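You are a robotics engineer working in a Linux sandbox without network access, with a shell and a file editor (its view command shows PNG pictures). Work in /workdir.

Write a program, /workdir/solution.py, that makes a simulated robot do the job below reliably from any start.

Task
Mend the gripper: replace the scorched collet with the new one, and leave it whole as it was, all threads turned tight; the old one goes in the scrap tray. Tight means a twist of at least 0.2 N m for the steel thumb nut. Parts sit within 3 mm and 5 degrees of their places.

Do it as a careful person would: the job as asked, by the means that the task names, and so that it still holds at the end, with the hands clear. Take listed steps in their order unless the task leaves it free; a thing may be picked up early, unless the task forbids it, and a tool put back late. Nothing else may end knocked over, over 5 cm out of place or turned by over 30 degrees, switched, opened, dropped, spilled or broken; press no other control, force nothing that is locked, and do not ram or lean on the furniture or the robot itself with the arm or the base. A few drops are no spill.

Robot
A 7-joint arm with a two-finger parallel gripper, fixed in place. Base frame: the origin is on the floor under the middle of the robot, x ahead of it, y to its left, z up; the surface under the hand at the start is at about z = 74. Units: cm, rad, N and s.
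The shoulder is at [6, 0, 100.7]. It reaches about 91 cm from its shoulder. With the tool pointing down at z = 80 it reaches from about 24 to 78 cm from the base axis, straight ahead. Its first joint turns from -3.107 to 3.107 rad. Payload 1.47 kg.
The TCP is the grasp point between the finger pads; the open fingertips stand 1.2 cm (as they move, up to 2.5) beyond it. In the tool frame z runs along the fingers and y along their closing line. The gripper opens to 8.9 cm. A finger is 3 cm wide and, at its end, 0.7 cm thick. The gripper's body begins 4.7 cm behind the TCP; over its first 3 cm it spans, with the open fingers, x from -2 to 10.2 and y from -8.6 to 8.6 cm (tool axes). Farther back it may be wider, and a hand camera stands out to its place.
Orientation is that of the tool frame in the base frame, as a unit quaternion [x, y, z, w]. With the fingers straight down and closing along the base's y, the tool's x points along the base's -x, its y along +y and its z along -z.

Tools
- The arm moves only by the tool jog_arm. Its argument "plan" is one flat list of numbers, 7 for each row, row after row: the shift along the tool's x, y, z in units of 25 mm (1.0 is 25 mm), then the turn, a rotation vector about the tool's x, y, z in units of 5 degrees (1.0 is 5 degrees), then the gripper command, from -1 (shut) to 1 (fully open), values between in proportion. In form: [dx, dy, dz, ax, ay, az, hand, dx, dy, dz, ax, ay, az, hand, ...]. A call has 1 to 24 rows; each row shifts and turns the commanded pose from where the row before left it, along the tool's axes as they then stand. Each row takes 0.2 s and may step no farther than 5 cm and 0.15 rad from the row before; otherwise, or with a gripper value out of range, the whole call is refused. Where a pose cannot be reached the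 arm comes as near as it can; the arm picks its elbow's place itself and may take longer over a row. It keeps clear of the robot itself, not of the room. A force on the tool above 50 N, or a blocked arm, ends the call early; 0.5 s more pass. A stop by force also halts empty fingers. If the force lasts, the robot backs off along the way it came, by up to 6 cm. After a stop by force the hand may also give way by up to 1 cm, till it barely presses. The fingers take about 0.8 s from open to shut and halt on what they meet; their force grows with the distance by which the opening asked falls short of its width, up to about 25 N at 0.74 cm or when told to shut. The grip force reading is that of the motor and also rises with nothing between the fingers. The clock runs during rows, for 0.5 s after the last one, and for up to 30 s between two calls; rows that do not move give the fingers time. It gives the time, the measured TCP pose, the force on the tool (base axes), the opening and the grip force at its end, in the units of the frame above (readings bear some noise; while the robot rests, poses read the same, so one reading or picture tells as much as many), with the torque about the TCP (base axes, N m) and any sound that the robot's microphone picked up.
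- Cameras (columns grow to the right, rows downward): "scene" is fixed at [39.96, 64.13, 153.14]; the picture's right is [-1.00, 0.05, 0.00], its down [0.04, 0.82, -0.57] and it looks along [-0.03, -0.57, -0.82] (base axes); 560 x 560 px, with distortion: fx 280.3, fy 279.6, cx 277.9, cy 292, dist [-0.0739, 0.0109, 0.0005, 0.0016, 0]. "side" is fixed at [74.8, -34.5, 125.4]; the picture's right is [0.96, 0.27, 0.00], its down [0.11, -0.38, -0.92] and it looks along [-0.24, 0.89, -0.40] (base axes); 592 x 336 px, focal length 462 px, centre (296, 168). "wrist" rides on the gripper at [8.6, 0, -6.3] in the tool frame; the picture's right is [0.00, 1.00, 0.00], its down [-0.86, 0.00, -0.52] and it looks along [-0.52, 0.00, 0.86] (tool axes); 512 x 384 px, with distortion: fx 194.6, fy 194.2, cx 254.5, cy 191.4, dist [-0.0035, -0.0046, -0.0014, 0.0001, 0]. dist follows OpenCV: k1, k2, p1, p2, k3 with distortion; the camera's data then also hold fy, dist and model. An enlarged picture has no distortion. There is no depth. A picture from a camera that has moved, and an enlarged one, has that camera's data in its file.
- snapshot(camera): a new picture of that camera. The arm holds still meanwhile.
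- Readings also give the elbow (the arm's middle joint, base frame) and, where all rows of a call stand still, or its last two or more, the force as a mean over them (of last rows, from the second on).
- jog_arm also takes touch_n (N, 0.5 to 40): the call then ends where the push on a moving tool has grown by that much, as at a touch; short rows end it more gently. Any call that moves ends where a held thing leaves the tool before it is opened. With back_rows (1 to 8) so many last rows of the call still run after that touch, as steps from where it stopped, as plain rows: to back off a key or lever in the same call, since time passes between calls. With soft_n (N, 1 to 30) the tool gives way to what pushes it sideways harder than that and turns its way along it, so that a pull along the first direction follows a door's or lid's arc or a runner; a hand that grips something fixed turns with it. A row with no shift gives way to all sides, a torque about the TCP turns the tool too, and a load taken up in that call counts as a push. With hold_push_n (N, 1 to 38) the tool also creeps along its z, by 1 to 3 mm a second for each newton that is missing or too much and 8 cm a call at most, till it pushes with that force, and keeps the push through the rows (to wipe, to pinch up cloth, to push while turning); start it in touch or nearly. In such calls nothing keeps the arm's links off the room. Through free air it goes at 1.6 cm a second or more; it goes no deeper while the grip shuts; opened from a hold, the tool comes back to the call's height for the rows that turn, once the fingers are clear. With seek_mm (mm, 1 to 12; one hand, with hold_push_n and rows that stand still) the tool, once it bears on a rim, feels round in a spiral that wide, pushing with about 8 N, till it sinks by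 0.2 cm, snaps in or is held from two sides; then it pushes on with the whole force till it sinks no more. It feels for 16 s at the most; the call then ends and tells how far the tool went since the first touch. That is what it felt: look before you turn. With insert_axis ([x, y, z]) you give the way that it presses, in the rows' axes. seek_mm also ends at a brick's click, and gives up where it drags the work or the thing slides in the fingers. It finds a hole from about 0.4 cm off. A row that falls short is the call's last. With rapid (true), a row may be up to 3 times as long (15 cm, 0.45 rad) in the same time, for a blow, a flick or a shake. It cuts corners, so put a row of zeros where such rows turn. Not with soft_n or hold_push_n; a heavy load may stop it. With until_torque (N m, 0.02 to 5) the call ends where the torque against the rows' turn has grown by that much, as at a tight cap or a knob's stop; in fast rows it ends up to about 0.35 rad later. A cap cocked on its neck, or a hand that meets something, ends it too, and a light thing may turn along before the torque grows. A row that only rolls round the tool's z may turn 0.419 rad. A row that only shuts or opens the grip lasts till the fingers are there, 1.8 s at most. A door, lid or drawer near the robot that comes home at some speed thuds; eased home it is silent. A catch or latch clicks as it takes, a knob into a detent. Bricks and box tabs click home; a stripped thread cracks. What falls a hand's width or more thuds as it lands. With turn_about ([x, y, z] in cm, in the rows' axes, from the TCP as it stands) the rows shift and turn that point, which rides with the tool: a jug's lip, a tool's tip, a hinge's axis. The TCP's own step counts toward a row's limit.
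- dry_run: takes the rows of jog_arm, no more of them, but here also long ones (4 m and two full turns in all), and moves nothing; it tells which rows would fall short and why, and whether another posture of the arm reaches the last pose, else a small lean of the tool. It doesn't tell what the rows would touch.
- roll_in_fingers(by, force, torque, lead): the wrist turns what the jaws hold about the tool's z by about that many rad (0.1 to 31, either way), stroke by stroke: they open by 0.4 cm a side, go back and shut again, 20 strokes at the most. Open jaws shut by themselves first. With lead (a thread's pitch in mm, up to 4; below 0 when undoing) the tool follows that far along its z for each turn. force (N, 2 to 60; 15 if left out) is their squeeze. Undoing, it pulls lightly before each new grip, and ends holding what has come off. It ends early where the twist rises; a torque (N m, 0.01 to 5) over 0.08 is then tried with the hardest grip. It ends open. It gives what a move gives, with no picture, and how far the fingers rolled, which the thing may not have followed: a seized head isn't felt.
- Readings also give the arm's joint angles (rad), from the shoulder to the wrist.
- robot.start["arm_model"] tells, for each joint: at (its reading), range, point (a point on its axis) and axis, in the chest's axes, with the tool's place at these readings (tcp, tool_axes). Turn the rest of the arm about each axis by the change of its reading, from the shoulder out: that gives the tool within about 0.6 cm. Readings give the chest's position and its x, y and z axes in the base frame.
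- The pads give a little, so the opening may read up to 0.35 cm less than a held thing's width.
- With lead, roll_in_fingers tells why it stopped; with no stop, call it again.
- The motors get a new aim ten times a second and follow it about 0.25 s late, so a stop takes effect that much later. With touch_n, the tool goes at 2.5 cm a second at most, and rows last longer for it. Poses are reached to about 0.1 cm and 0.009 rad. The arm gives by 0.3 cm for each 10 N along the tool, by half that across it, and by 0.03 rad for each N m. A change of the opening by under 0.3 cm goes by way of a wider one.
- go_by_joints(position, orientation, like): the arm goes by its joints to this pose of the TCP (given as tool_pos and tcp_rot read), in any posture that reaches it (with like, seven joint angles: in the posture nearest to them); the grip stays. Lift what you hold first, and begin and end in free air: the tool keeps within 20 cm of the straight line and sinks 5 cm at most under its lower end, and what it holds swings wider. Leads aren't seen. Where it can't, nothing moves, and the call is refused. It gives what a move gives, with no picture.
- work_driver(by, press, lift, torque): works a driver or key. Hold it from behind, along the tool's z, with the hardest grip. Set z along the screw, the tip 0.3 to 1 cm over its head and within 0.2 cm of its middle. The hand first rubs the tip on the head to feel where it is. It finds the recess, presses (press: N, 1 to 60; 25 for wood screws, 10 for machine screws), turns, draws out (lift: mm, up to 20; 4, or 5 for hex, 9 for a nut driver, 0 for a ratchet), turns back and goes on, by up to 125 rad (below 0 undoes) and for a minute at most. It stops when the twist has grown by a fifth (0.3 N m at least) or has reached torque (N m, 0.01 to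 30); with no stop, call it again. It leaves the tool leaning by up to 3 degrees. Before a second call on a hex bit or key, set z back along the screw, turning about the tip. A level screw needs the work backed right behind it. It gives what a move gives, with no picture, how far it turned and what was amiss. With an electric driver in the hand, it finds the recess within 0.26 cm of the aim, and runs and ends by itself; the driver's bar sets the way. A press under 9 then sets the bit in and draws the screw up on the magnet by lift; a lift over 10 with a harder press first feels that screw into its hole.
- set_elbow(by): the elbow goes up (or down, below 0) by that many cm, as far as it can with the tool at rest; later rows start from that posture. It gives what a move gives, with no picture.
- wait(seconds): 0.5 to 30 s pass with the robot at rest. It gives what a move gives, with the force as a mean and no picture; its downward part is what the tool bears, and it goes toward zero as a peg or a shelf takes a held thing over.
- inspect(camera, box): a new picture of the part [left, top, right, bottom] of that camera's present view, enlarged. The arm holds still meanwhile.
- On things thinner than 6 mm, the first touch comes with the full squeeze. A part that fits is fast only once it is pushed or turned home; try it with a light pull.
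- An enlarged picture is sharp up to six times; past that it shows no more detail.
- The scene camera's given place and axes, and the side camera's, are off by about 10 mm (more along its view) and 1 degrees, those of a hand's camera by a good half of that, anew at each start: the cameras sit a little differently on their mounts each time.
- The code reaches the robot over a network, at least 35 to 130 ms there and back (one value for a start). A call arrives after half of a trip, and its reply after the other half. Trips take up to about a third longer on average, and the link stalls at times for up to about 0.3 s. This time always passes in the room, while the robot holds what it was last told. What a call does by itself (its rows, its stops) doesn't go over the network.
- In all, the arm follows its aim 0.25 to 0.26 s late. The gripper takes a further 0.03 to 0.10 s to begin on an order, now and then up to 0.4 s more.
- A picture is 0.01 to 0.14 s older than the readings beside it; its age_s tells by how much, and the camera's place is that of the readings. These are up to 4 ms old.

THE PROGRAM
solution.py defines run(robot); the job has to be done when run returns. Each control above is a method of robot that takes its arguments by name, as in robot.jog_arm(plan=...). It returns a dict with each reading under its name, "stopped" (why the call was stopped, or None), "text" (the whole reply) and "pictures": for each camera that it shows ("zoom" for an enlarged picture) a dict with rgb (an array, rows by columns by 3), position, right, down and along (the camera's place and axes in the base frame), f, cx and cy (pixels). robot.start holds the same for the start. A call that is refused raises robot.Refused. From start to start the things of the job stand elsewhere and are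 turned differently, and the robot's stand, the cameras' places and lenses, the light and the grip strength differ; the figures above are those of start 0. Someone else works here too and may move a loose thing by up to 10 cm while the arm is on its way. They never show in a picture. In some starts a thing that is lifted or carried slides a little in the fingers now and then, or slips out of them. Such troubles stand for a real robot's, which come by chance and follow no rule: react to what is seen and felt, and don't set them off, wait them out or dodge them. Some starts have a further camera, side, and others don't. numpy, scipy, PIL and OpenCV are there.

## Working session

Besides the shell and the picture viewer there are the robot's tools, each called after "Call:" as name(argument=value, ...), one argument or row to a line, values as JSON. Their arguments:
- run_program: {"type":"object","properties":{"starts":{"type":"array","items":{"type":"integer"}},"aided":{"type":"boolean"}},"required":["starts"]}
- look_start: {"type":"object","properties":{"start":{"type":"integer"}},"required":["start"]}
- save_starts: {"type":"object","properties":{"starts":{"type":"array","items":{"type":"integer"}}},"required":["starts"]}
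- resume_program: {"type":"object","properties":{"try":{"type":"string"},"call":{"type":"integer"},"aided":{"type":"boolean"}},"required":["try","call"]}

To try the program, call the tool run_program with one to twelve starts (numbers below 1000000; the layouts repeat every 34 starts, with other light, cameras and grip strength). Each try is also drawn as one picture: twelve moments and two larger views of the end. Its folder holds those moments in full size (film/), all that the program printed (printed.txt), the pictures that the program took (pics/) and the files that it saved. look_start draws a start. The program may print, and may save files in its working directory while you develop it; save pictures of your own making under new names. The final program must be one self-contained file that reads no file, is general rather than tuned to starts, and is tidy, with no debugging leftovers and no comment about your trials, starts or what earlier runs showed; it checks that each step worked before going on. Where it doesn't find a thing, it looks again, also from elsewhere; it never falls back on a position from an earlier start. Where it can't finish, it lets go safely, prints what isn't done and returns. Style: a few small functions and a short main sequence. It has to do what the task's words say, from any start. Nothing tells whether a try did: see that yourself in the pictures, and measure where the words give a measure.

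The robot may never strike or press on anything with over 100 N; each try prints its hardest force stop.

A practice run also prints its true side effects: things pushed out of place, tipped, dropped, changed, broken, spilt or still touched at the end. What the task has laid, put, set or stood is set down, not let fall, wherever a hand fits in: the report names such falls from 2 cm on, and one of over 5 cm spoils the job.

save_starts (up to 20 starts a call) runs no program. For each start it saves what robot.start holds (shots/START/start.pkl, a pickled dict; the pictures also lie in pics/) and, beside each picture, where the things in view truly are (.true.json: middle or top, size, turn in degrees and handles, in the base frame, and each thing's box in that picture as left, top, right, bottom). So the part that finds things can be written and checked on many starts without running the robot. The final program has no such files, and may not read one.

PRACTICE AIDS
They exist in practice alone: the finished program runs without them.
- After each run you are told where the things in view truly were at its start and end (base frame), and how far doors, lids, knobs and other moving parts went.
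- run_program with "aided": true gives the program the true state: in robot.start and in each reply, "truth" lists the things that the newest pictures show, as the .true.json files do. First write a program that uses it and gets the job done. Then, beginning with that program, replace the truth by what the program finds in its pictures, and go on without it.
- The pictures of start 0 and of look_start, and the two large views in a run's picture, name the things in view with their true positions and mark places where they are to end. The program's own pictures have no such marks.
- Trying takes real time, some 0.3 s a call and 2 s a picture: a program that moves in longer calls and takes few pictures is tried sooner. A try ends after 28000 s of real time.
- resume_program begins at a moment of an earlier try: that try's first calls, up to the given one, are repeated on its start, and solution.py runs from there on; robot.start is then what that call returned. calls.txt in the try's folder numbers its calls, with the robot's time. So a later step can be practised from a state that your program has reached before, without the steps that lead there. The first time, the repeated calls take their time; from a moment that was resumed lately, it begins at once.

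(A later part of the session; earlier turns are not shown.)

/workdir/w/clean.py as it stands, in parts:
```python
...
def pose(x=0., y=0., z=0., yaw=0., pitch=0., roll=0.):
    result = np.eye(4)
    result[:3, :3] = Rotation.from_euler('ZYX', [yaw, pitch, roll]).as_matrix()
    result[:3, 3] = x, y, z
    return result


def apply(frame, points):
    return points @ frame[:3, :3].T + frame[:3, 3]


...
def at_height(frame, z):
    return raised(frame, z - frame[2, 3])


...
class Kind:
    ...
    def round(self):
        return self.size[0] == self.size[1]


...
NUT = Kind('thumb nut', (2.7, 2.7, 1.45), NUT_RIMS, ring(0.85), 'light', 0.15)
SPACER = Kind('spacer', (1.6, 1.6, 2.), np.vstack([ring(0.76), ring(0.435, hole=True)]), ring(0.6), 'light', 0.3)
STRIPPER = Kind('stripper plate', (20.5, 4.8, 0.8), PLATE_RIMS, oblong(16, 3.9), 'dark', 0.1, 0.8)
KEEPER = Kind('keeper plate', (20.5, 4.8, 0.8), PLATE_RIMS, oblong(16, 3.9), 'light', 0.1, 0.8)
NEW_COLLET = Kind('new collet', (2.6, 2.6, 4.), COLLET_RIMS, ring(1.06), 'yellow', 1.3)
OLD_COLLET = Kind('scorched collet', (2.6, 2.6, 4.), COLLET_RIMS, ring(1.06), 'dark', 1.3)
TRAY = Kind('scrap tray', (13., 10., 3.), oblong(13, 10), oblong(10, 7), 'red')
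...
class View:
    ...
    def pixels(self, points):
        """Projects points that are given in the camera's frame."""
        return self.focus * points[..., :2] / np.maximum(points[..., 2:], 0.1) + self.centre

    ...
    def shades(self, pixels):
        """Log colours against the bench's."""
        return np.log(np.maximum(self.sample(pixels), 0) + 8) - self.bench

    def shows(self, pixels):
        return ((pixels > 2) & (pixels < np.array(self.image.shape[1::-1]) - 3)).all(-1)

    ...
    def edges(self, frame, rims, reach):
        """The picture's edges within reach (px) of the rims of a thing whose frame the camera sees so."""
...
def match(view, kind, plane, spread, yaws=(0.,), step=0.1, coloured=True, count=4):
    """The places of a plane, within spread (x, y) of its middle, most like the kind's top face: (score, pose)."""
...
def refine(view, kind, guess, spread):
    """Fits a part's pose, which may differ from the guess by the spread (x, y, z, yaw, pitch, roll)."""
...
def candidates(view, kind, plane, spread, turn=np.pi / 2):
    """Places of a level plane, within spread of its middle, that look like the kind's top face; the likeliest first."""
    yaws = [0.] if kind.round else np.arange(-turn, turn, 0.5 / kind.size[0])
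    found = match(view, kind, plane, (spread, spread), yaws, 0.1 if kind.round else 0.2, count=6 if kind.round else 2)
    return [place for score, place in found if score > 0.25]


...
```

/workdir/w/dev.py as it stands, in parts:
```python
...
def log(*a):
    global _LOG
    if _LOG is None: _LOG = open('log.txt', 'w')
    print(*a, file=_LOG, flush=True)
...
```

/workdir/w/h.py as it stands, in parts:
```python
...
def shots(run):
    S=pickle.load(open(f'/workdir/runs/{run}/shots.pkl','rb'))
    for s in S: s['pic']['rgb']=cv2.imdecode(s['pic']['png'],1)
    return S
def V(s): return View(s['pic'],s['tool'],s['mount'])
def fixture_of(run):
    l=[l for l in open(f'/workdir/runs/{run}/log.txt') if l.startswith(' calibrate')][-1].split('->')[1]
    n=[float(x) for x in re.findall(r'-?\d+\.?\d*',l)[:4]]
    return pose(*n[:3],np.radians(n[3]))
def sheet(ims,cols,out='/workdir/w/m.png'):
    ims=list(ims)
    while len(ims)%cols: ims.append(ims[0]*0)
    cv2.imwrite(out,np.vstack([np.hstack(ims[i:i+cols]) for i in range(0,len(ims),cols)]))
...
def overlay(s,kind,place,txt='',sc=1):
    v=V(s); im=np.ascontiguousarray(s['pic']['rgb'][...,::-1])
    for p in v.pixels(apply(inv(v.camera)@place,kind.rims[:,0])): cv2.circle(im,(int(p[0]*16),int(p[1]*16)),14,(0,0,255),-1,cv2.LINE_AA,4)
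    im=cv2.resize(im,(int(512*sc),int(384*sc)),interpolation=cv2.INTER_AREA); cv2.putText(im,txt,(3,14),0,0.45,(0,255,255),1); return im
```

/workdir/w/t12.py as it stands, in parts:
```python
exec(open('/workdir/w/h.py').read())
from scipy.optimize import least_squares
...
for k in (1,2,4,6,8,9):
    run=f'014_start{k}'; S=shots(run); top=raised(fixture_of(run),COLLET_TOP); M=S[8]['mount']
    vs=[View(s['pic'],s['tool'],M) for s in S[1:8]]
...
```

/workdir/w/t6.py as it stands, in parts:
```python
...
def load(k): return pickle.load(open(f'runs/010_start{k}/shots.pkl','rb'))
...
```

View /workdir/w/m.png

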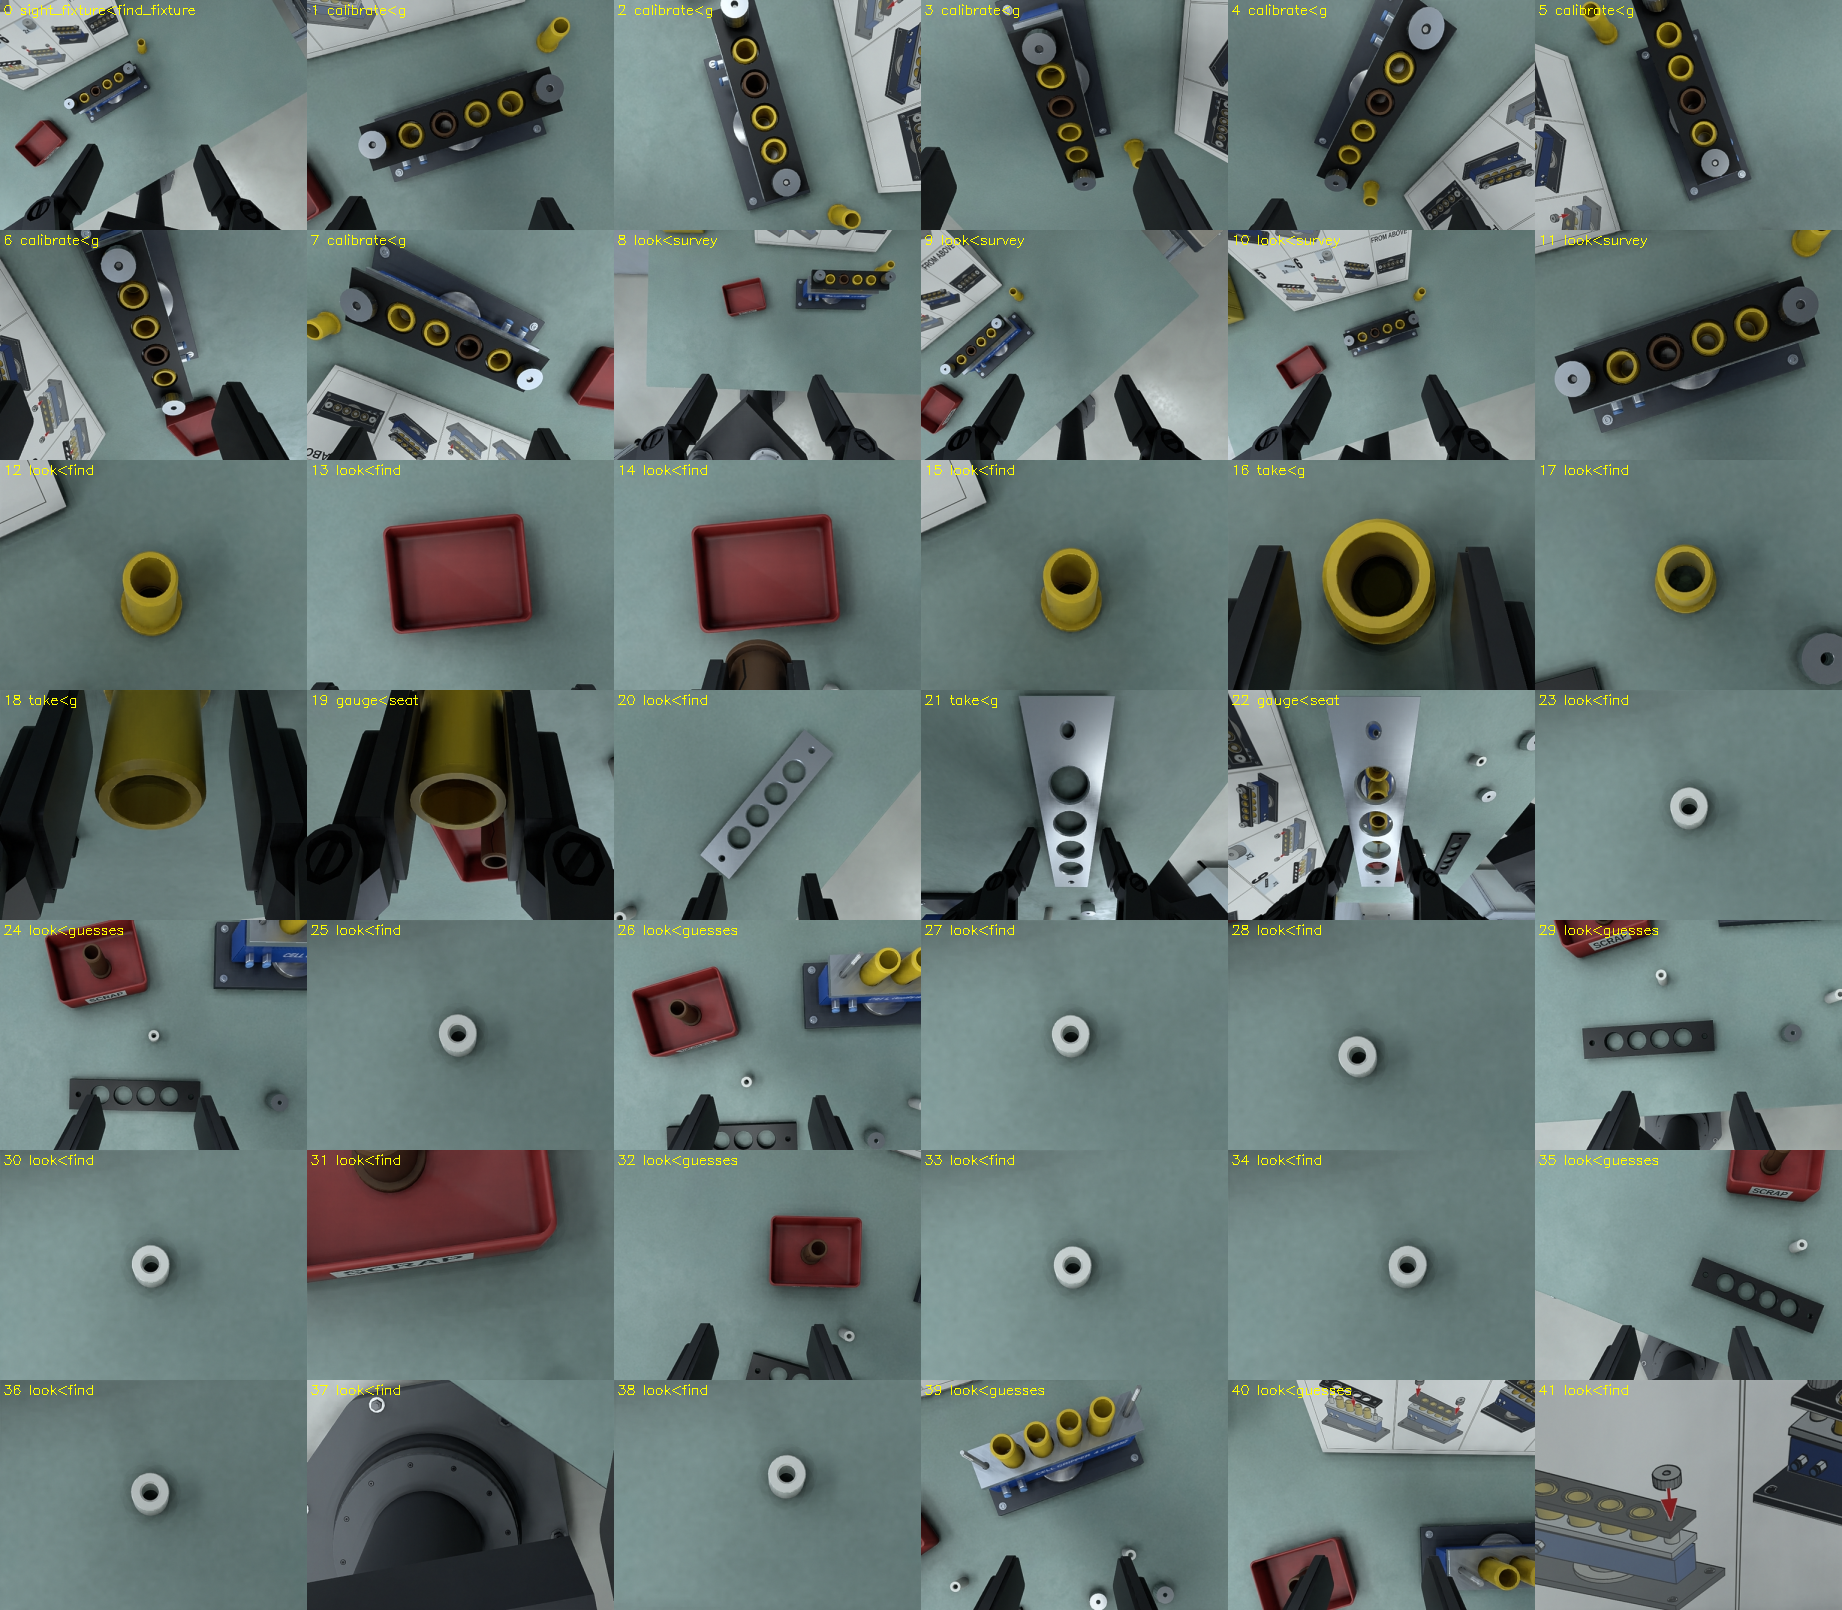

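```bash
cd /workdir && cat > w/t13.py <<'E'
exec(open('/workdir/w/h.py').read())
ims=[]
for k in (1,2,4,6,8):
    run=f'014_start{k}'; S=shots(run); L=open(f'runs/{run}/log.txt').read().split('\n')
    idx=[]
    for i,l in enumerate(L):
        if l.startswith('   shot') and 'candidates spacer' in L[i+1] and ' 2.0 0.1' in L[i+1]: idx.append(int(l.split()[1]))
    print(k,idx[:3])
    if not idx: continue
    s=S[idx[0]]; v=V(s)
    c=candidates(v,SPACER,s['place'],2)
    p,sh=refine(v,SPACER,c[0],[.3,.3,.02,0,0,0])
    im=cv2.resize(np.ascontiguousarray(s['pic']['rgb'][...,::-1]),None,fx=4,fy=4,interpolation=cv2.INTER_CUBIC)
    px=v.pixels(apply(inv(v.camera)@p,SPACER.rims[:,0]))
    e,a,w=v.edges(inv(v.camera)@p,SPACER.rims,3)
    for q in px: cv2.circle(im,(int((q[0]+.5)*4),int((q[1]+.5)*4)),2,(0,0,255),-1)
    for q in e: cv2.circle(im,(int((q[0]+.5)*4),int((q[1]+.5)*4)),2,(255,0,0),-1)
    m=((px.mean(0)+.5)*4).astype(int); ims.append(im[m[1]-220:m[1]+220,m[0]-220:m[0]+220]); print(sh,p[:3,3])
sheet(ims,3)
E
python3 w/t13.py
```

```text
1 [21, 23, 25]
0.71341926 [ 53.41 -39.57  76.  ]
2 [23, 25, 27]
0.52531135 [39.86 34.58 76.04]
4 [21, 23, 25]
0.6481783 [24.72 46.83 76.01]
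6 [35, 37, 38]
0.5506088 [49.68 18.57 76.  ]
8 [35, 37, 38]
0.66253513 [53.07  5.52 76.  ]
```

View /workdir/w/m.png

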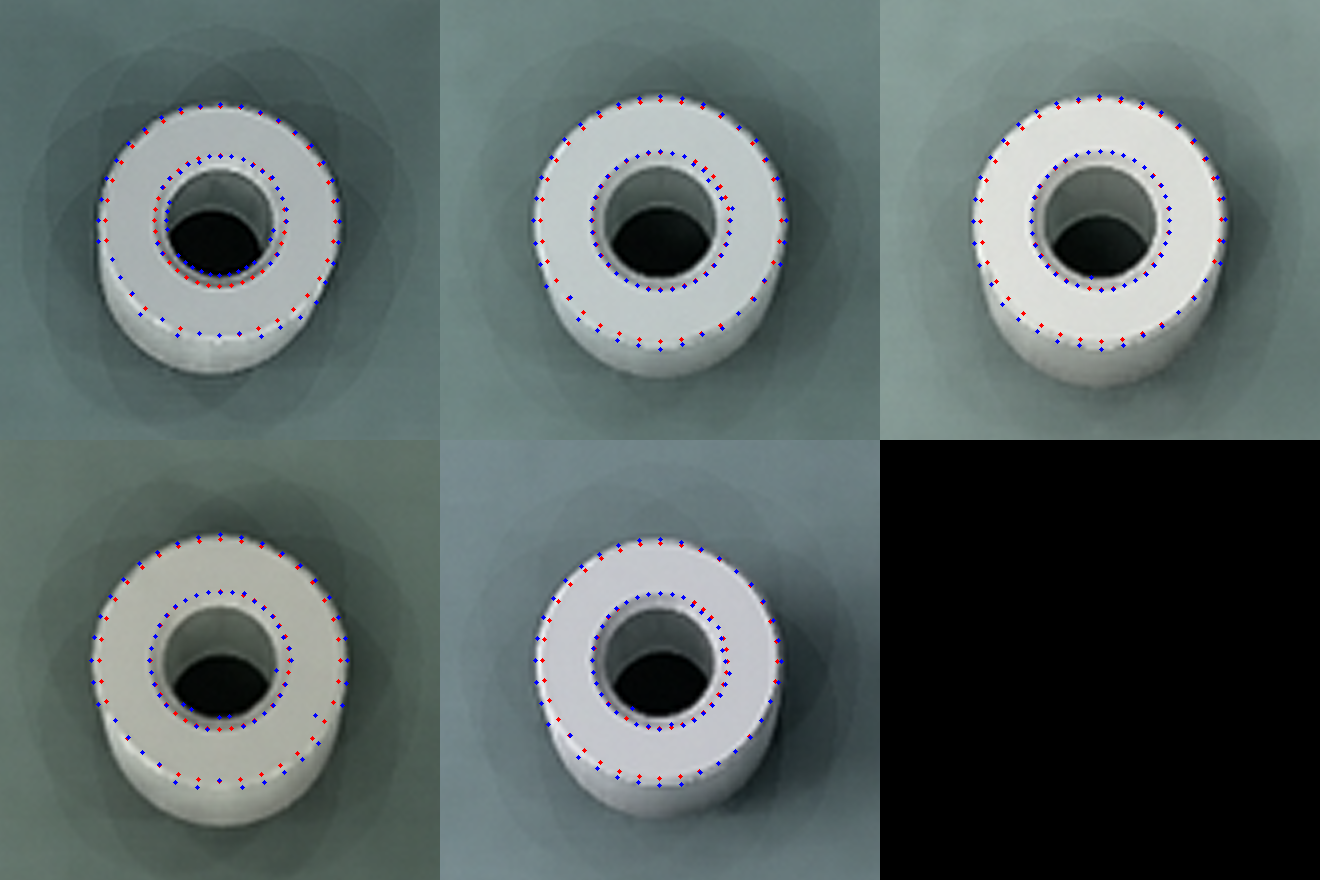

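```bash
cd /workdir && grep -l -i "left the tool" runs/*/* 2>/dev/null | head; grep -n -B12 -A6 "left the tool" runs/014_start9/log.txt | cut -c1-250 | head -60; for f in $(grep -l -i "left the tool" runs/0{0,10,11,12,13}*/*.txt 2>/dev/null); do echo == $f; grep -n -B6 -A3 "left the tool" $f | cut -c1-250 | head -24; done
```

```text
runs/010_start3/log.txt
runs/013_start1/solution.py
runs/013_start2/solution.py
runs/013_start4/solution.py
runs/013_start6/solution.py
runs/013_start8/solution.py
runs/013_start9/solution.py
runs/014_start1/solution.py
runs/014_start2/solution.py
runs/014_start4/solution.py
114-     . 164.2 [70.13 22.27 87.22][-118.5   -0.1   -0.1] F [-1.2, 0.7, 0.0] Tz 0.02 w 2.62 28.0 q3 -0.752 q7 2.14 ez 113.9 
115-     . 167.2 [70.13 22.45 87.29][156.5   0.1  -0.1] F [0.5, 3.3, -0.6] Tz 0.0 w 2.61 27.8 q3 0.002 q7 -2.395 ez 116.16 
116-     . 168.5 [70.12 22.45 87.29][156.8   0.1  -0.1] F [0.5, 2.9, -0.2] Tz -0.01 w 2.61 27.9 q3 0.005 q7 -2.398 ez 116.08 {'stopped': "stopped in row 4: the force on the tool changed by as much as was asked; the commanded pose now lies on the row'
117-     . 169.5 [70.13 22.46 87.29][156.5  -0.1   0. ] F [1.1, 2.9, -0.1] Tz 0.06 w 2.61 27.7 q3 0.003 q7 -2.395 ez 115.94 
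118-     . 170.8 [70.15 22.25 87.33][156.5  -0.1   0. ] F [0.0, 0.1, -0.2] Tz 0.02 w 4.14 0.1 q3 0.003 q7 -2.398 ez 116.17 
119-     . 173.8 [70.2  22.28 87.38][-118.6   -0.2    0. ] F [0.2, -0.3, -0.5] Tz 0.02 w 4.14 0.0 q3 -0.766 q7 2.14 ez 113.9 
120-     . 175.2 [70.16 22.3  87.39][-118.4   -0.2   -0.1] F [-1.0, 0.7, 0.0] Tz 0.0 w 2.63 27.2 q3 -0.764 q7 2.138 ez 113.9 
121-     . 178.2 [70.15 22.43 87.47][156.8  -0.1   0.1] F [0.1, 2.9, 0.3] Tz 0.03 w 2.56 28.1 q3 0.037 q7 -2.388 ez 115.89 
122-     . 180.4 [70.17 22.25 88.32][156.7  -0.2   0.4] F [0.5, 0.6, -0.7] Tz -0.01 w 2.56 28.6 q3 0.037 q7 -2.386 ez 116.19 
123-     . 182.2 [70.25 22.3  90.04][156.7  -0.2   0.4] F [-0.4, 0.7, -0.4] Tz 0.03 w 2.56 27.2 q3 0.038 q7 -2.386 ez 116.21 
124-   feel 90.0 0.4 -> True z 90.04 (0.0s)
125- SET_DOWN 182.2 [39.28 35.77 75.48][47.1  0.   0. ]
126:     . 184.7 [54.08 32.35 90.05][100.1  -0.3  -0.4] F [-1.2, 1.7, -1.0] Tz 0.0 w 0.0 14.4 q3 -0.094 q7 -1.189 ez 125.54 {'stopped': 'stopped in row 10: the held thing left the tool; the commanded pose is now the measured one', 'stopped in row 10'
127- SET_DOWN RAISED Missed('the fingers are empty')
128-RECOVER 184.7 thumb nut the fingers are empty
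129-     . 186.2 [54.34 32.   89.99][100.   -0.   -0.4] F [-0.7, -0.1, 0.2] Tz -0.02 w 4.04 0.0 q3 -0.098 q7 -1.189 ez 125.48 
130-     . 187.2 [54.35 32.   89.99][100.   -0.   -0.4] F [0.6, -0.3, -0.2] Tz 0.03 w 4.04 0.1 q3 -0.098 q7 -1.189 ez 125.48 
131-   feel 90.0 0.5 -> True z 89.99 (0.0s)
132- TAKE 187.2 thumb nut
== runs/010_start3/log.txt
66-  spin err [-0.03  0.    0.19] 154.1 [60.46, -16.18, 87.48] yaw 129.8 tilt 0.0 0.1 F [2.2, -2.0, -0.9] Tz -0.01 w 2.63 23.6 q 0.56 -2.36 
67-   err [-0.09  0.03  0.07] 156.3 [60.4, -16.15, 88.26] yaw 129.4 tilt -0.2 0.2 F [0.4, -0.7, -0.3] Tz 0.04 w 2.63 23.7 q 0.562 -2.361 
68-OFF 7
69-   err [-0.08  0.    0.12] 157.4 [60.38, -16.17, 89.12] yaw 129.4 tilt -0.2 0.2 F [-0.1, -0.9, -0.8] Tz 0.01 w 2.63 23.4 q 0.567 -2.367 
70-HAND lifted steel thumb nut 2.63 [0.03 0.06 2.12] (87.0, 0)
71-   err [-0.    0.01  0.18] 163.0 [44.73, -12.28, 89.19] yaw -35.1 tilt -0.0 -0.1 F [-0.1, 0.1, -0.8] Tz -0.01 w 2.63 24.1 q 0.337 0.269 
72:   err [-0.07 -0.01  0.15] 165.8 [39.43, -11.01, 89.15] yaw -89.8 tilt 0.2 -0.2 F [-0.35, 0.45, 0.28] Tz -0.01 w 0.0 19.3 q 0.464 1.101 {'stopped': 'stopped in row 10: the held thing left the tool; the commanded pose is now the measured one', 'hea
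73-EVENT lost steel thumb nut carried t: 165.8
74-tool_pos: [39.43, -11.01, 89.15]
75-tcp_rot: [0.708, -0.706, 0.002, 0.0]
--
81-joint angles: [-0.787, -0.328, 0.464, 2.573, 0.188, 0.869, 1.101]
82-elbow: [3.87, 5.35, 129.91]
83-joints allow a turn about the tool's z of: [2.618, -4.363]
84-chest position: [0.01, -0.01, 100.7]
85-chest axes: [[1.0, 0.0, 0.0], [0.0, 1.0, 0.0], [0.0, 0.0, 1.0]]
86-heard: thud
87:stopped in row 10: the held thing left the tool; the commanded pose is now the measured one
88-   err [ 0.03 -0.01  0.01] 170.0 [39.46, -11.02, 89.01] yaw -89.8 tilt 0.2 -0.2 F [-0.09, -0.35, -0.24] Tz 0.02 w 8.89 0.0 q 0.464 1.101 
89-LOSTAT [ 39.46 -11.02  89.01] [{'name': 'steel thumb nut', 'centre': [41.0, -11.5, 74.7], 'size': [2.7, 2.7, 1.5], 'yaw': -117.0, 'tilt': 0, 'foot_top_z': [74.0, 75.5]}, {'name': 'steel thumb nut', 'centre': [60.5, -33.8, 84.5], 'size': [2.7, 2.7,
90-   err [ 0.02 -0.01  0.02] 171.0 [39.46, -11.02, 89.02] yaw -89.8 tilt 0.2 -0.2 F [-0.24, -0.16, 0.07] Tz -0.01 w 8.89 0.0 q 0.464 1.101 
```

```bash
cd /workdir && ls shots | head -40; python3 - <<'E'
import json,glob
f=sorted(glob.glob('/workdir/shots/0/pics/*wrist*.true.json')+glob.glob('/workdir/shots/0/pics/*scene*.true.json'))
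for x in f[:1]:
    d=json.load(open(x))
    for t in (d if isinstance(d,list) else d.get('things',d)): print(t)
E
```

```text
0
1
10
11
12
13
14
15
16
17
18
19
2
20
21
22
23
24
25
26
27
28
29
3
30
31
32
33
34
35
36
37
38
39
4
5
6
7
8
9
{'name': 'collet', 'centre': [60.2, 32.5, 81.8], 'size': [3.3, 3.3, 4.0], 'yaw': -45.0, 'tilt': 0, 'foot_top_z': [79.8, 83.8], 'box': [186, 347, 196, 357]}
{'name': 'new collet', 'centre': [75.6, 43.0, 76.0], 'size': [3.3, 3.3, 4.0], 'yaw': -157.0, 'tilt': 0, 'foot_top_z': [74.0, 78.0], 'box': [128, 393, 144, 408]}
{'name': 'collet', 'centre': [65.3, 27.4, 81.8], 'size': [3.3, 3.3, 4.0], 'yaw': -45.0, 'tilt': 0, 'foot_top_z': [79.8, 83.8], 'box': [170, 330, 180, 339]}
{'name': 'collet', 'centre': [67.8, 24.8, 81.8], 'size': [3.3, 3.3, 4.0], 'yaw': -45.0, 'tilt': 0, 'foot_top_z': [79.8, 83.8], 'box': [162, 322, 173, 330]}
{'name': 'silver keeper plate', 'centre': [64.0, 28.6, 80.6], 'size': [20.5, 4.8, 0.8], 'yaw': -45.0, 'tilt': 0, 'foot_top_z': [80.2, 81.0], 'box': [154, 323, 212, 375]}
{'name': 'black stripper plate', 'centre': [64.0, 28.6, 83.4], 'size': [20.5, 4.8, 0.8], 'yaw': -45.0, 'tilt': 0, 'foot_top_z': [83.0, 83.8], 'box': [151, 311, 210, 371]}
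{'name': 'white spacer', 'centre': [70.2, 22.4, 82.0], 'size': [1.6, 1.6, 2.0], 'yaw': -45.0, 'tilt': 0, 'foot_top_z': [81.0, 83.0]}
{'name': 'steel thumb nut', 'centre': [57.8, 34.9, 84.5], 'size': [2.7, 2.7, 1.5], 'yaw': -45.0, 'tilt': 0, 'foot_top_z': [83.8, 85.3], 'box': [192, 352, 203, 364]}
{'name': 'steel thumb nut', 'centre': [70.2, 22.4, 84.5], 'size': [2.7, 2.7, 1.5], 'yaw': -45.0, 'tilt': 0, 'foot_top_z': [83.8, 85.3], 'box': [153, 312, 164, 322]}
{'name': 'scorched collet', 'centre': [62.7, 29.9, 81.8], 'size': [3.3, 3.3, 4.0], 'yaw': -45.0, 'tilt': 0, 'foot_top_z': [79.8, 83.8], 'box': [177, 338, 188, 347]}
{'name': 'scrap', 'top': [42.1, 46.1, 74.4], 'size': [12.4, 9.4], 'yaw': -74.0}
{'name': 'scrap tray', 'centre': [42.1, 46.1, 75.5], 'size': [13.0, 10.0, 3.0], 'yaw': -74.0, 'tilt': 0, 'foot_top_z': [74.0, 77.0], 'box': [236, 381, 286, 442]}
```

```bash
cd /workdir && cp -r src src_v014 && cat > w/t14.py <<'E'
exec(open('/workdir/w/h.py').read())
# nut pictures from the side
S=shots('014_start2')
import itertools
ims=[]
for run,i in (('014_start2',3),('014_start2',4),('014_start2',6),('014_start2',7),('014_start2',17),('014_start2',22)):
    s=S[i]; t=[t for t in s['truth'] if 'nut' in t['name']]
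    for x in t:
        v=V(s); p=v.pixels(apply(inv(v.camera),np.array(x['centre'])))
        if not v.shows(p): continue
        im=cv2.getRectSubPix(np.ascontiguousarray(s['pic']['rgb'][...,::-1]),(90,90),tuple(map(float,p)))
        ims.append(cv2.resize((255*(im/255.)**.6).astype(np.uint8),None,fx=4,fy=4,interpolation=cv2.INTER_CUBIC))
sheet(ims,4)
E
python3 w/t14.py; ls runs/010_start1 runs/012_start2 | head -40
```

```text
runs/010_start1:
calls.txt
film
film.png
log.txt
pics
printed.txt
shots.pkl
solution.py

runs/012_start2:
calls.txt
film
film.png
log.txt
pics
printed.txt
solution.py
```

View /workdir/w/m.png

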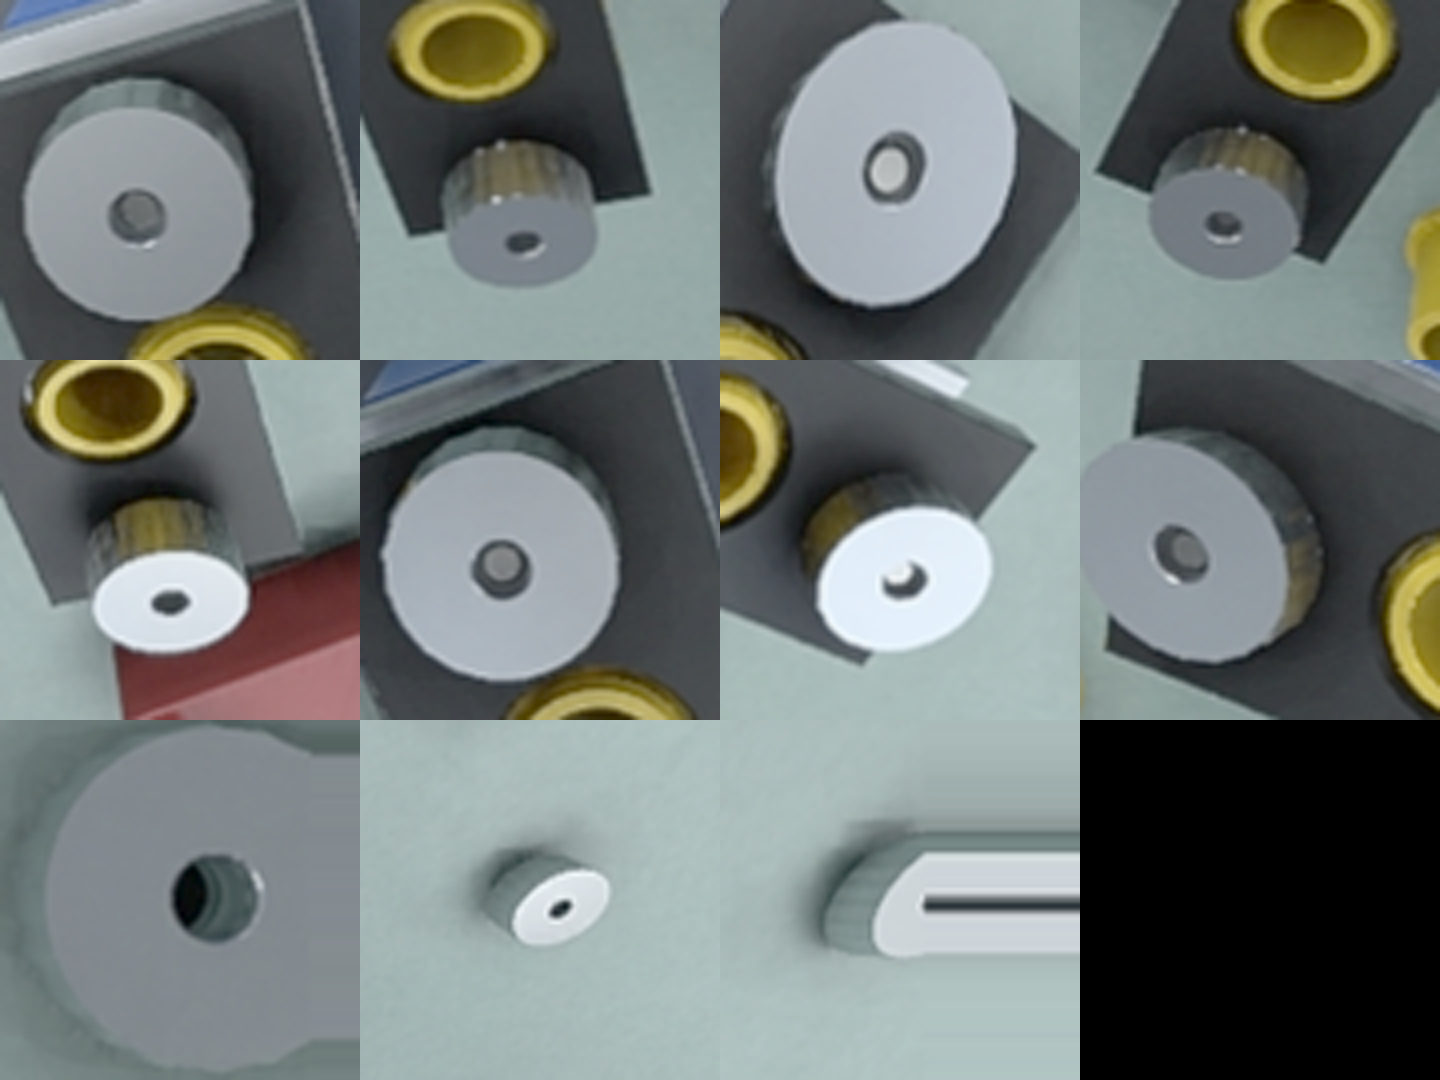

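```bash
cd /workdir && cat > w/t15.py <<'E'
exec(open('/workdir/w/h.py').read())
out=[]
for run in sorted(glob.glob('/workdir/runs/014_*')):
    run=run.split('/')[-1]; S=shots(run); fx=fixture_of(run)
    for i,s in enumerate(S):
        if not s['tag'].startswith('look<') or 'survey' in s['tag']: continue
        v=V(s); close='find' in s['tag']
        sc=v.focus/(inv(v.camera)@s['place'])[2,3]
        for kind in (NUT,SPACER,NEW_COLLET,OLD_COLLET,KEEPER,STRIPPER,TRAY):
            if not kind.round and not close: continue
            if not kind.round and sc>22: continue
            pl=at_height(s['place'],fx[2,3]+kind.size[2])
            sp=4 if close else 16
            yaws=[0.] if kind.round else np.arange(-.1,.1,.5/kind.size[0])
            for score,p in match(v,kind,pl,(sp,sp),yaws,0.1 if kind.round else 0.2,count=4 if kind.round else 1):
                if score<0.15: continue
                q,sh=refine(v,kind,p,[.3,.3,.02,0 if kind.round else .03,0,0])
                s2=match(v,kind,q,(.01,.01),count=1)[0][0]
                s3=match(v,kind,q,(.01,.01),count=1,coloured=False)[0][0]
                T=[t for t in s['truth'] if kind.name in t['name'] and 'centre' in t and norm(t['centre'][:2]-q[:2,3])<.4 and abs(t['foot_top_z'][1]-q[2,3])<.5]
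                out.append((run,i,kind.name,close,bool(T),round(float(score),2),round(float(sh),2),round(float(s2),2),round(float(s3),2),round(sc)))
pickle.dump(out,open('/workdir/w/t15.pkl','wb'))
for kind in (NUT,SPACER,NEW_COLLET,OLD_COLLET,KEEPER,STRIPPER,TRAY):
  for close in (True,False):
    for pos in (True,False):
        r=[o for o in out if o[2]==kind.name and o[3]==close and o[4]==pos]
        if not r: continue
        a=np.array([o[5:9] for o in r])
        print(kind.name,'close' if close else 'wide','POS' if pos else 'neg',len(r),'min' if pos else 'max',a.min(0) if pos else a.max(0),'p10/90',np.percentile(a,10 if pos else 90,axis=0),'med',np.median(a,0))
E
time python3 w/t15.py
```

```text
thumb nut close neg 483 max [0.83 0.72 0.83 0.86] p10/90 [0.68 0.59 0.67 0.72] med [0.27 0.33 0.25 0.27]
thumb nut wide POS 29 min [0.44 0.75 0.43 0.63] p10/90 [0.75 0.85 0.78 0.75] med [0.9  0.93 0.94 0.94]
thumb nut wide neg 309 max [0.81 0.85 0.8  0.8 ] p10/90 [0.53 0.66 0.53 0.55] med [0.32 0.51 0.32 0.34]
spacer close POS 54 min [0.9  0.3  0.89 0.89] p10/90 [0.91 0.52 0.89 0.89] med [0.95 0.67 0.96 0.96]
spacer close neg 536 max [0.61 0.66 0.62 0.78] p10/90 [0.45 0.51 0.44 0.56] med [0.29 0.35 0.28 0.33]
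spacer wide POS 35 min [0.48 0.28 0.49 0.35] p10/90 [0.93 0.49 0.91 0.91] med [0.95 0.6  0.95 0.95]
spacer wide neg 353 max [0.9  0.78 0.84 0.84] p10/90 [0.54 0.64 0.52 0.61] med [0.41 0.46 0.37 0.41]
new collet close POS 16 min [0.9  0.79 0.9  0.9 ] p10/90 [0.9 0.8 0.9 0.9] med [0.92 0.91 0.91 0.91]
new collet close neg 7 max [0.41 0.53 0.4  0.52] p10/90 [0.4  0.51 0.4  0.52] med [0.3  0.32 0.27 0.28]
new collet wide POS 5 min [0.18 0.12 0.18 0.05] p10/90 [0.47 0.29 0.47 0.39] med [0.92 0.65 0.92 0.92]
new collet wide neg 127 max [0.69 0.88 0.66 0.87] p10/90 [0.59 0.73 0.54 0.77] med [0.4  0.49 0.36 0.47]
scorched collet close POS 2 min [0.73 0.26 0.73 0.67] p10/90 [0.74 0.26 0.74 0.69] med [0.77 0.27 0.8  0.78]
scorched collet close neg 258 max [0.92 0.82 0.92 0.92] p10/90 [0.64 0.65 0.84 0.84] med [0.24 0.3  0.24 0.3 ]
scorched collet wide POS 21 min [0.57 0.59 0.59 0.59] p10/90 [0.72 0.84 0.84 0.89] med [0.9  0.94 0.9  0.91]
scorched collet wide neg 377 max [0.91 0.88 0.91 0.92] p10/90 [0.84 0.72 0.83 0.84] med [0.44 0.51 0.43 0.45]
keeper plate close POS 13 min [0.85 0.78 0.85 0.9 ] p10/90 [0.85 0.78 0.86 0.9 ] med [0.92 0.8  0.91 0.91]
stripper plate close neg 17 max [0.28 0.45 0.2  0.55] p10/90 [0.27 0.4  0.19 0.44] med [0.24 0.31 0.17 0.35]
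scrap tray close POS 14 min [0.83 0.73 0.82 0.82] p10/90 [0.85 0.74 0.83 0.83] med [0.9  0.87 0.9  0.9 ]
real	2m23.095s
user	2m14.754s
sys	0m6.834s
```

```bash
cd /workdir && cat > w/t16.py <<'E'
exec(open('/workdir/w/h.py').read())
out=pickle.load(open('/workdir/w/t15.pkl','rb'))
ims=[]
for name,kind,th in (('thumb nut',NUT,.62),('spacer',SPACER,.55),('scorched collet',OLD_COLLET,.7)):
    r=sorted([o for o in out if o[2]==name and o[3] and not o[4] and o[7]>th],key=lambda o:-o[7]); print(name,len(r))
    for o in r[::max(1,len(r)//8)][:8]:
        s=shots(o[0])[o[1]]; v=V(s); fx=fixture_of(o[0])
        pl=at_height(s['place'],fx[2,3]+kind.size[2])
        p=min(match(v,kind,pl,(4,4)),key=lambda x:abs(x[0]-o[5]))[1]
        ims.append(overlay(s,kind,p,f'{o[0][4:]} {o[1]} {name} {o[5:8]}',.7))
sheet(ims,5)
E
python3 w/t16.py
```

```text
thumb nut 54
spacer 16
scorched collet 33
```

View /workdir/w/m.png

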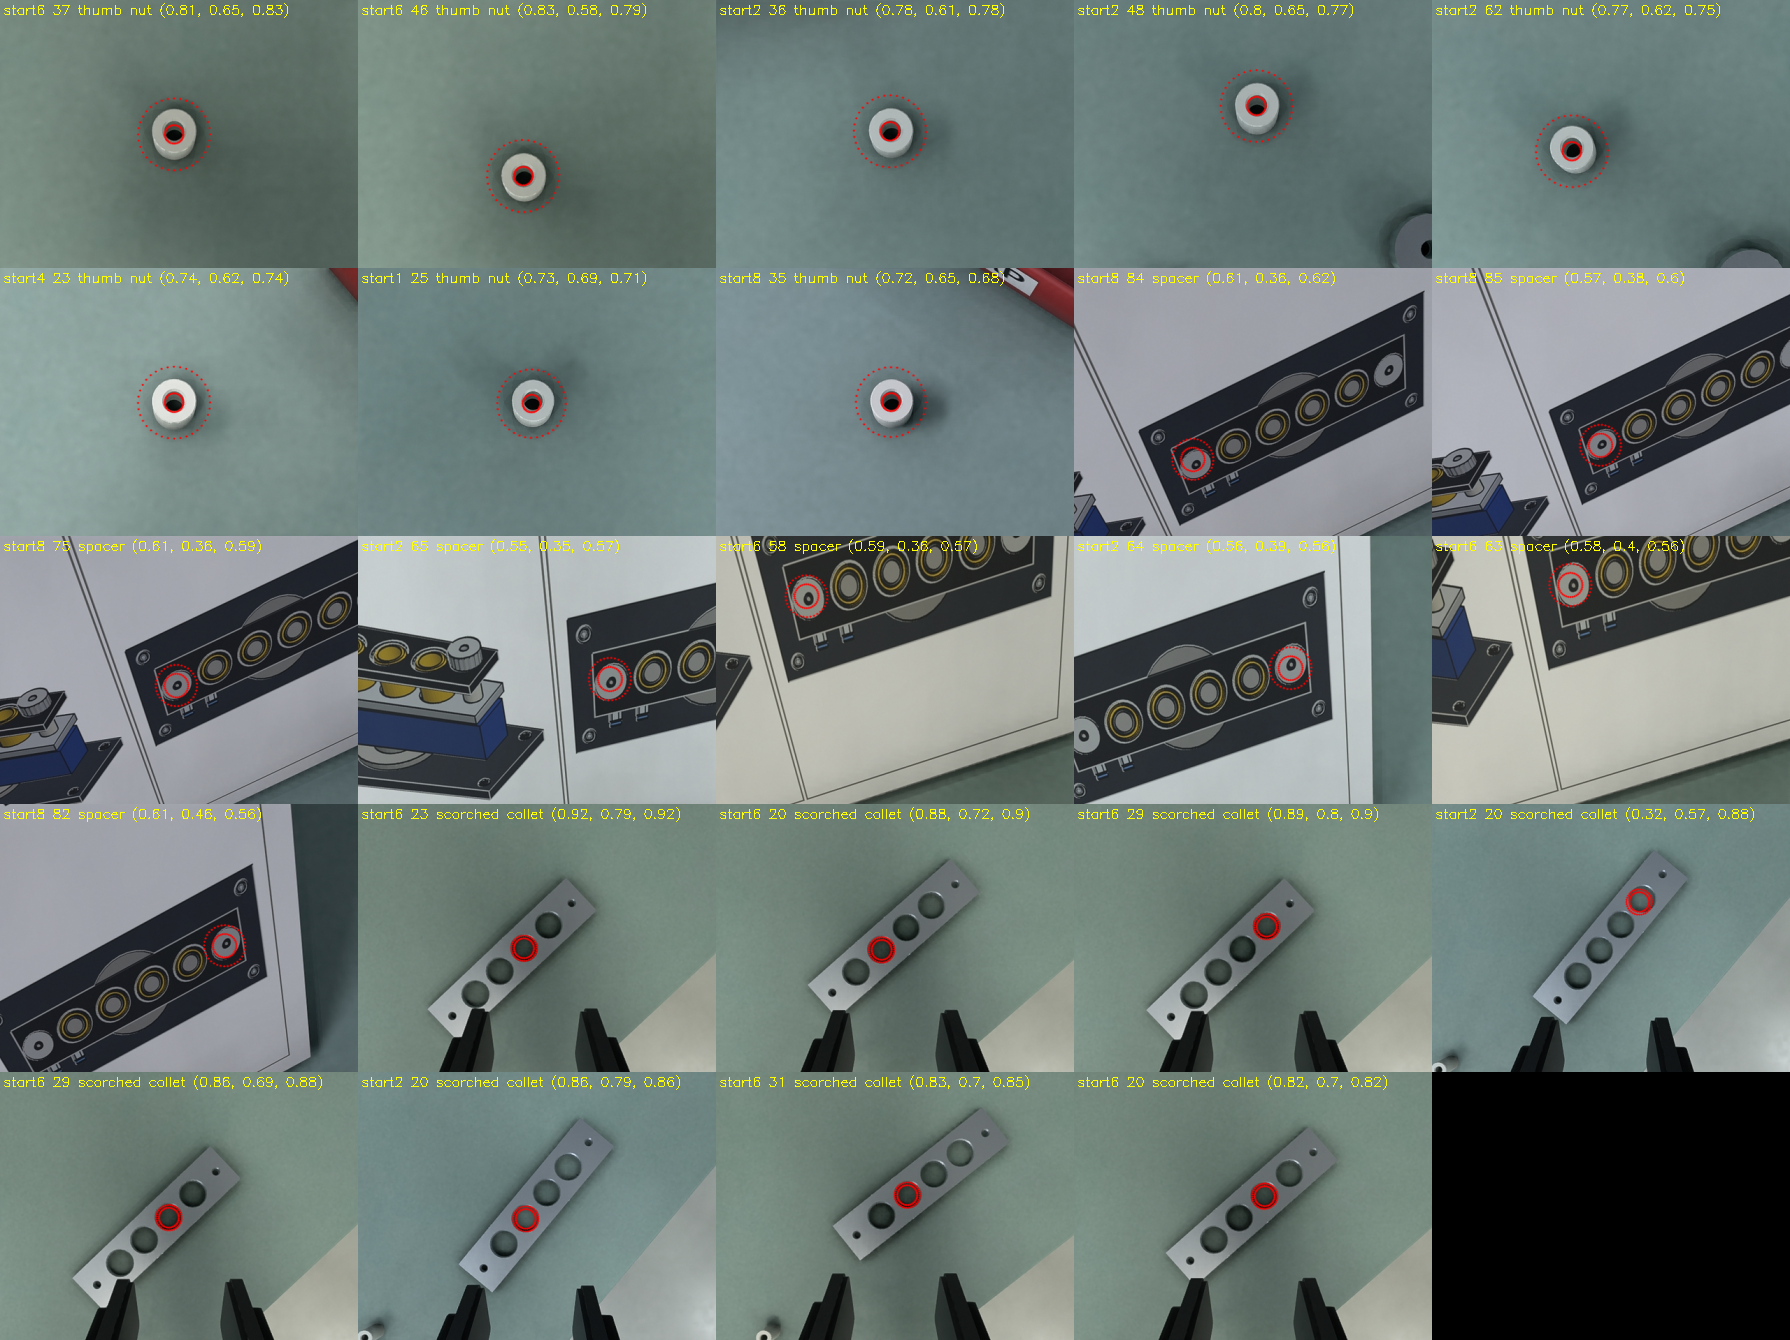

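```bash
cd /workdir && cat > w/t17.py <<'E'
exec(open('/workdir/w/h.py').read())
import json,collections
for run in sorted(glob.glob('/workdir/runs/014_*')):
    run=run.split('/')[-1]; S=shots(run); fx=fixture_of(run); out=collections.defaultdict(list)
    for i,s in enumerate(S):
        if not s['tag'].startswith('look<'): continue
        v=V(s)
        for t in s['truth']:
            for kind in (OLD_COLLET,NUT,SPACER):
                if kind.name in t['name'] and 'centre' in t:
                    p=pose(*t['centre'][:2],t['foot_top_z'][1]); px=v.pixels(apply(inv(v.camera)@p,kind.face[None,:,0]))
                    if v.shows(px).all():
                        c=np.median(v.shades(px)[0],0); out[kind.name].append([c[0]-c[1],c[2]-c[1],c.mean()])
    for k,a in out.items(): print(run,k,len(a),np.percentile(a,[5,50,95],axis=0).T.round(2).tolist())
names=collections.defaultdict(list)
for k in range(34):
    seen={}
    for f in glob.glob(f'/workdir/shots/{k}/pics/*.true.json'):
        d=json.load(open(f)); d=d if isinstance(d,list) else d.get('things',d)
        for t in d: seen[t['name']]=t
    for n,t in seen.items(): names[n].append((k,t))
for n,l in names.items():
    print(n,len(l))
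    if not any(w in n for w in ('collet','plate','spacer','nut','scrap')):
        for k,t in l[:34:3]: print('   ',k,{a:b for a,b in t.items() if a not in('box','name')})
E
python3 w/t17.py
```

```text
014_start1 spacer 28 [[0.11, 0.15, 0.15], [0.01, 0.01, 0.06], [-1.15, 0.4, 0.5]]
014_start1 thumb nut 16 [[0.1, 0.11, 0.13], [0.05, 0.06, 0.07], [-0.27, -0.09, 0.48]]
014_start1 scorched collet 9 [[0.34, 0.38, 0.45], [-0.22, -0.19, -0.11], [-0.82, -0.68, -0.26]]
014_start2 spacer 29 [[0.07, 0.14, 0.15], [0.01, 0.01, 0.08], [-1.21, 0.47, 0.56]]
014_start2 thumb nut 17 [[0.09, 0.11, 0.15], [0.03, 0.08, 0.09], [-0.31, -0.02, 0.68]]
014_start2 scorched collet 9 [[0.28, 0.39, 0.47], [-0.22, -0.14, -0.01], [-0.82, -0.6, -0.4]]
014_start4 spacer 27 [[0.07, 0.13, 0.14], [0.01, 0.01, 0.07], [-1.27, 0.45, 0.51]]
014_start4 thumb nut 15 [[0.08, 0.1, 0.12], [0.06, 0.07, 0.09], [-0.54, -0.09, 0.52]]
014_start4 scorched collet 8 [[0.36, 0.41, 0.44], [-0.25, -0.21, -0.15], [-0.77, -0.63, -0.47]]
014_start6 spacer 20 [[0.07, 0.14, 0.15], [0.0, 0.02, 0.09], [-1.19, 0.44, 0.55]]
014_start6 thumb nut 19 [[0.08, 0.09, 0.11], [0.07, 0.09, 0.11], [-0.31, 0.04, 0.48]]
014_start6 scorched collet 8 [[0.35, 0.39, 0.45], [-0.25, -0.19, -0.14], [-0.93, -0.68, -0.43]]
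014_start8 spacer 28 [[0.11, 0.14, 0.15], [-0.01, 0.0, 0.04], [-0.45, 0.45, 0.6]]
014_start8 thumb nut 26 [[0.09, 0.12, 0.19], [-0.03, 0.07, 0.09], [-0.85, -0.05, 0.75]]
014_start8 scorched collet 12 [[0.36, 0.42, 0.48], [-0.25, -0.13, -0.06], [-2.02, -0.55, -0.35]]
014_start9 spacer 11 [[0.02, 0.1, 0.13], [-0.05, 0.05, 0.09], [-1.51, -0.45, 0.38]]
014_start9 thumb nut 16 [[0.09, 0.1, 0.12], [0.05, 0.08, 0.1], [-0.33, -0.0, 0.46]]
014_start9 scorched collet 8 [[0.36, 0.39, 0.41], [-0.22, -0.2, -0.11], [-0.91, -0.78, -0.61]]
collet 34
new collet 34
silver keeper plate 34
black stripper plate 34
white spacer 34
steel thumb nut 34
scorched collet 34
scrap 34
scrap tray 10
```

```bash
cd /workdir && grep -rho "{'name': '[a-z ]*lea[^}]*}" runs/*/log.txt | sort | uniq -c | head; python3 - <<'E'
exec(open('/workdir/w/h.py').read())
for k in (1,2,4,6,8,9):
    S=shots(f'014_start{k}'); d={}
    for s in S:
        for t in s['truth']: d[t['name']]=t
    print(k,[t for n,t in d.items() if not any(w in n for w in ('collet','plate','spacer','nut','scrap'))])
E
```

```text
1 [{'name': 'leaflet', 'centre': [90.4, -14.4, 87.3], 'size': [42.0, 19.3, 26.5], 'yaw': -80.0, 'tilt': 0, 'foot_top_z': [74.0, 100.5]}, {'name': 'parts bin', 'centre': [92.5, 37.0, 80.2], 'size': [15.0, 23.5, 12.5], 'yaw': -90.0, 'tilt': 0, 'foot_top_z': [74.0, 86.5], 'handles': [[81.0, 37.0, 80.5]]}]
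2 [{'name': 'leaflet', 'centre': [78.4, 50.7, 87.3], 'size': [42.0, 19.3, 26.5], 'yaw': -48.0, 'tilt': 0, 'foot_top_z': [74.0, 100.5]}, {'name': 'torch', 'centre': [123.0, 19.8, 76.2], 'size': [16.7, 4.4, 4.4], 'yaw': -60.0, 'tilt': 0, 'foot_top_z': [74.0, 78.4], 'handles': [[121.8, 21.8, 75.8]]}, {'name': 'parts bin', 'centre': [49.9, 88.0, 80.2], 'size': [15.0, 23.5, 12.5], 'yaw': -45.0, 'tilt': 0, 'foot_top_z': [74.0, 86.5], 'handles': [[41.8, 79.9, 80.5]]}]
4 [{'name': 'leaflet', 'centre': [74.0, 53.2, 87.3], 'size': [42.0, 19.3, 26.5], 'yaw': -43.0, 'tilt': 0, 'foot_top_z': [74.0, 100.5]}, {'name': 'parts bin', 'centre': [46.3, 91.6, 80.2], 'size': [15.0, 23.5, 12.5], 'yaw': -45.0, 'tilt': 0, 'foot_top_z': [74.0, 86.5], 'handles': [[38.2, 83.5, 80.5]]}]
6 [{'name': 'leaflet', 'centre': [71.9, 63.6, 87.3], 'size': [42.0, 19.3, 26.5], 'yaw': -38.0, 'tilt': 0, 'foot_top_z': [74.0, 100.5]}]
8 [{'name': 'leaflet', 'centre': [83.2, -22.1, 87.3], 'size': [42.0, 19.3, 26.5], 'yaw': -90.0, 'tilt': 0, 'foot_top_z': [74.0, 100.5]}, {'name': 'parts bin', 'centre': [92.5, 22.0, 80.2], 'size': [15.0, 23.5, 12.5], 'yaw': -90.0, 'tilt': 0, 'foot_top_z': [74.0, 86.5], 'handles': [[81.0, 22.0, 80.5]]}]
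9 [{'name': 'leaflet', 'centre': [88.1, 41.0, 87.3], 'size': [42.0, 19.3, 26.5], 'yaw': -49.0, 'tilt': 0, 'foot_top_z': [74.0, 100.5]}, {'name': 'parts bin', 'centre': [49.9, 88.0, 80.2], 'size': [15.0, 23.5, 12.5], 'yaw': -45.0, 'tilt': 0, 'foot_top_z': [74.0, 86.5], 'handles': [[41.8, 79.9, 80.5]]}]
```

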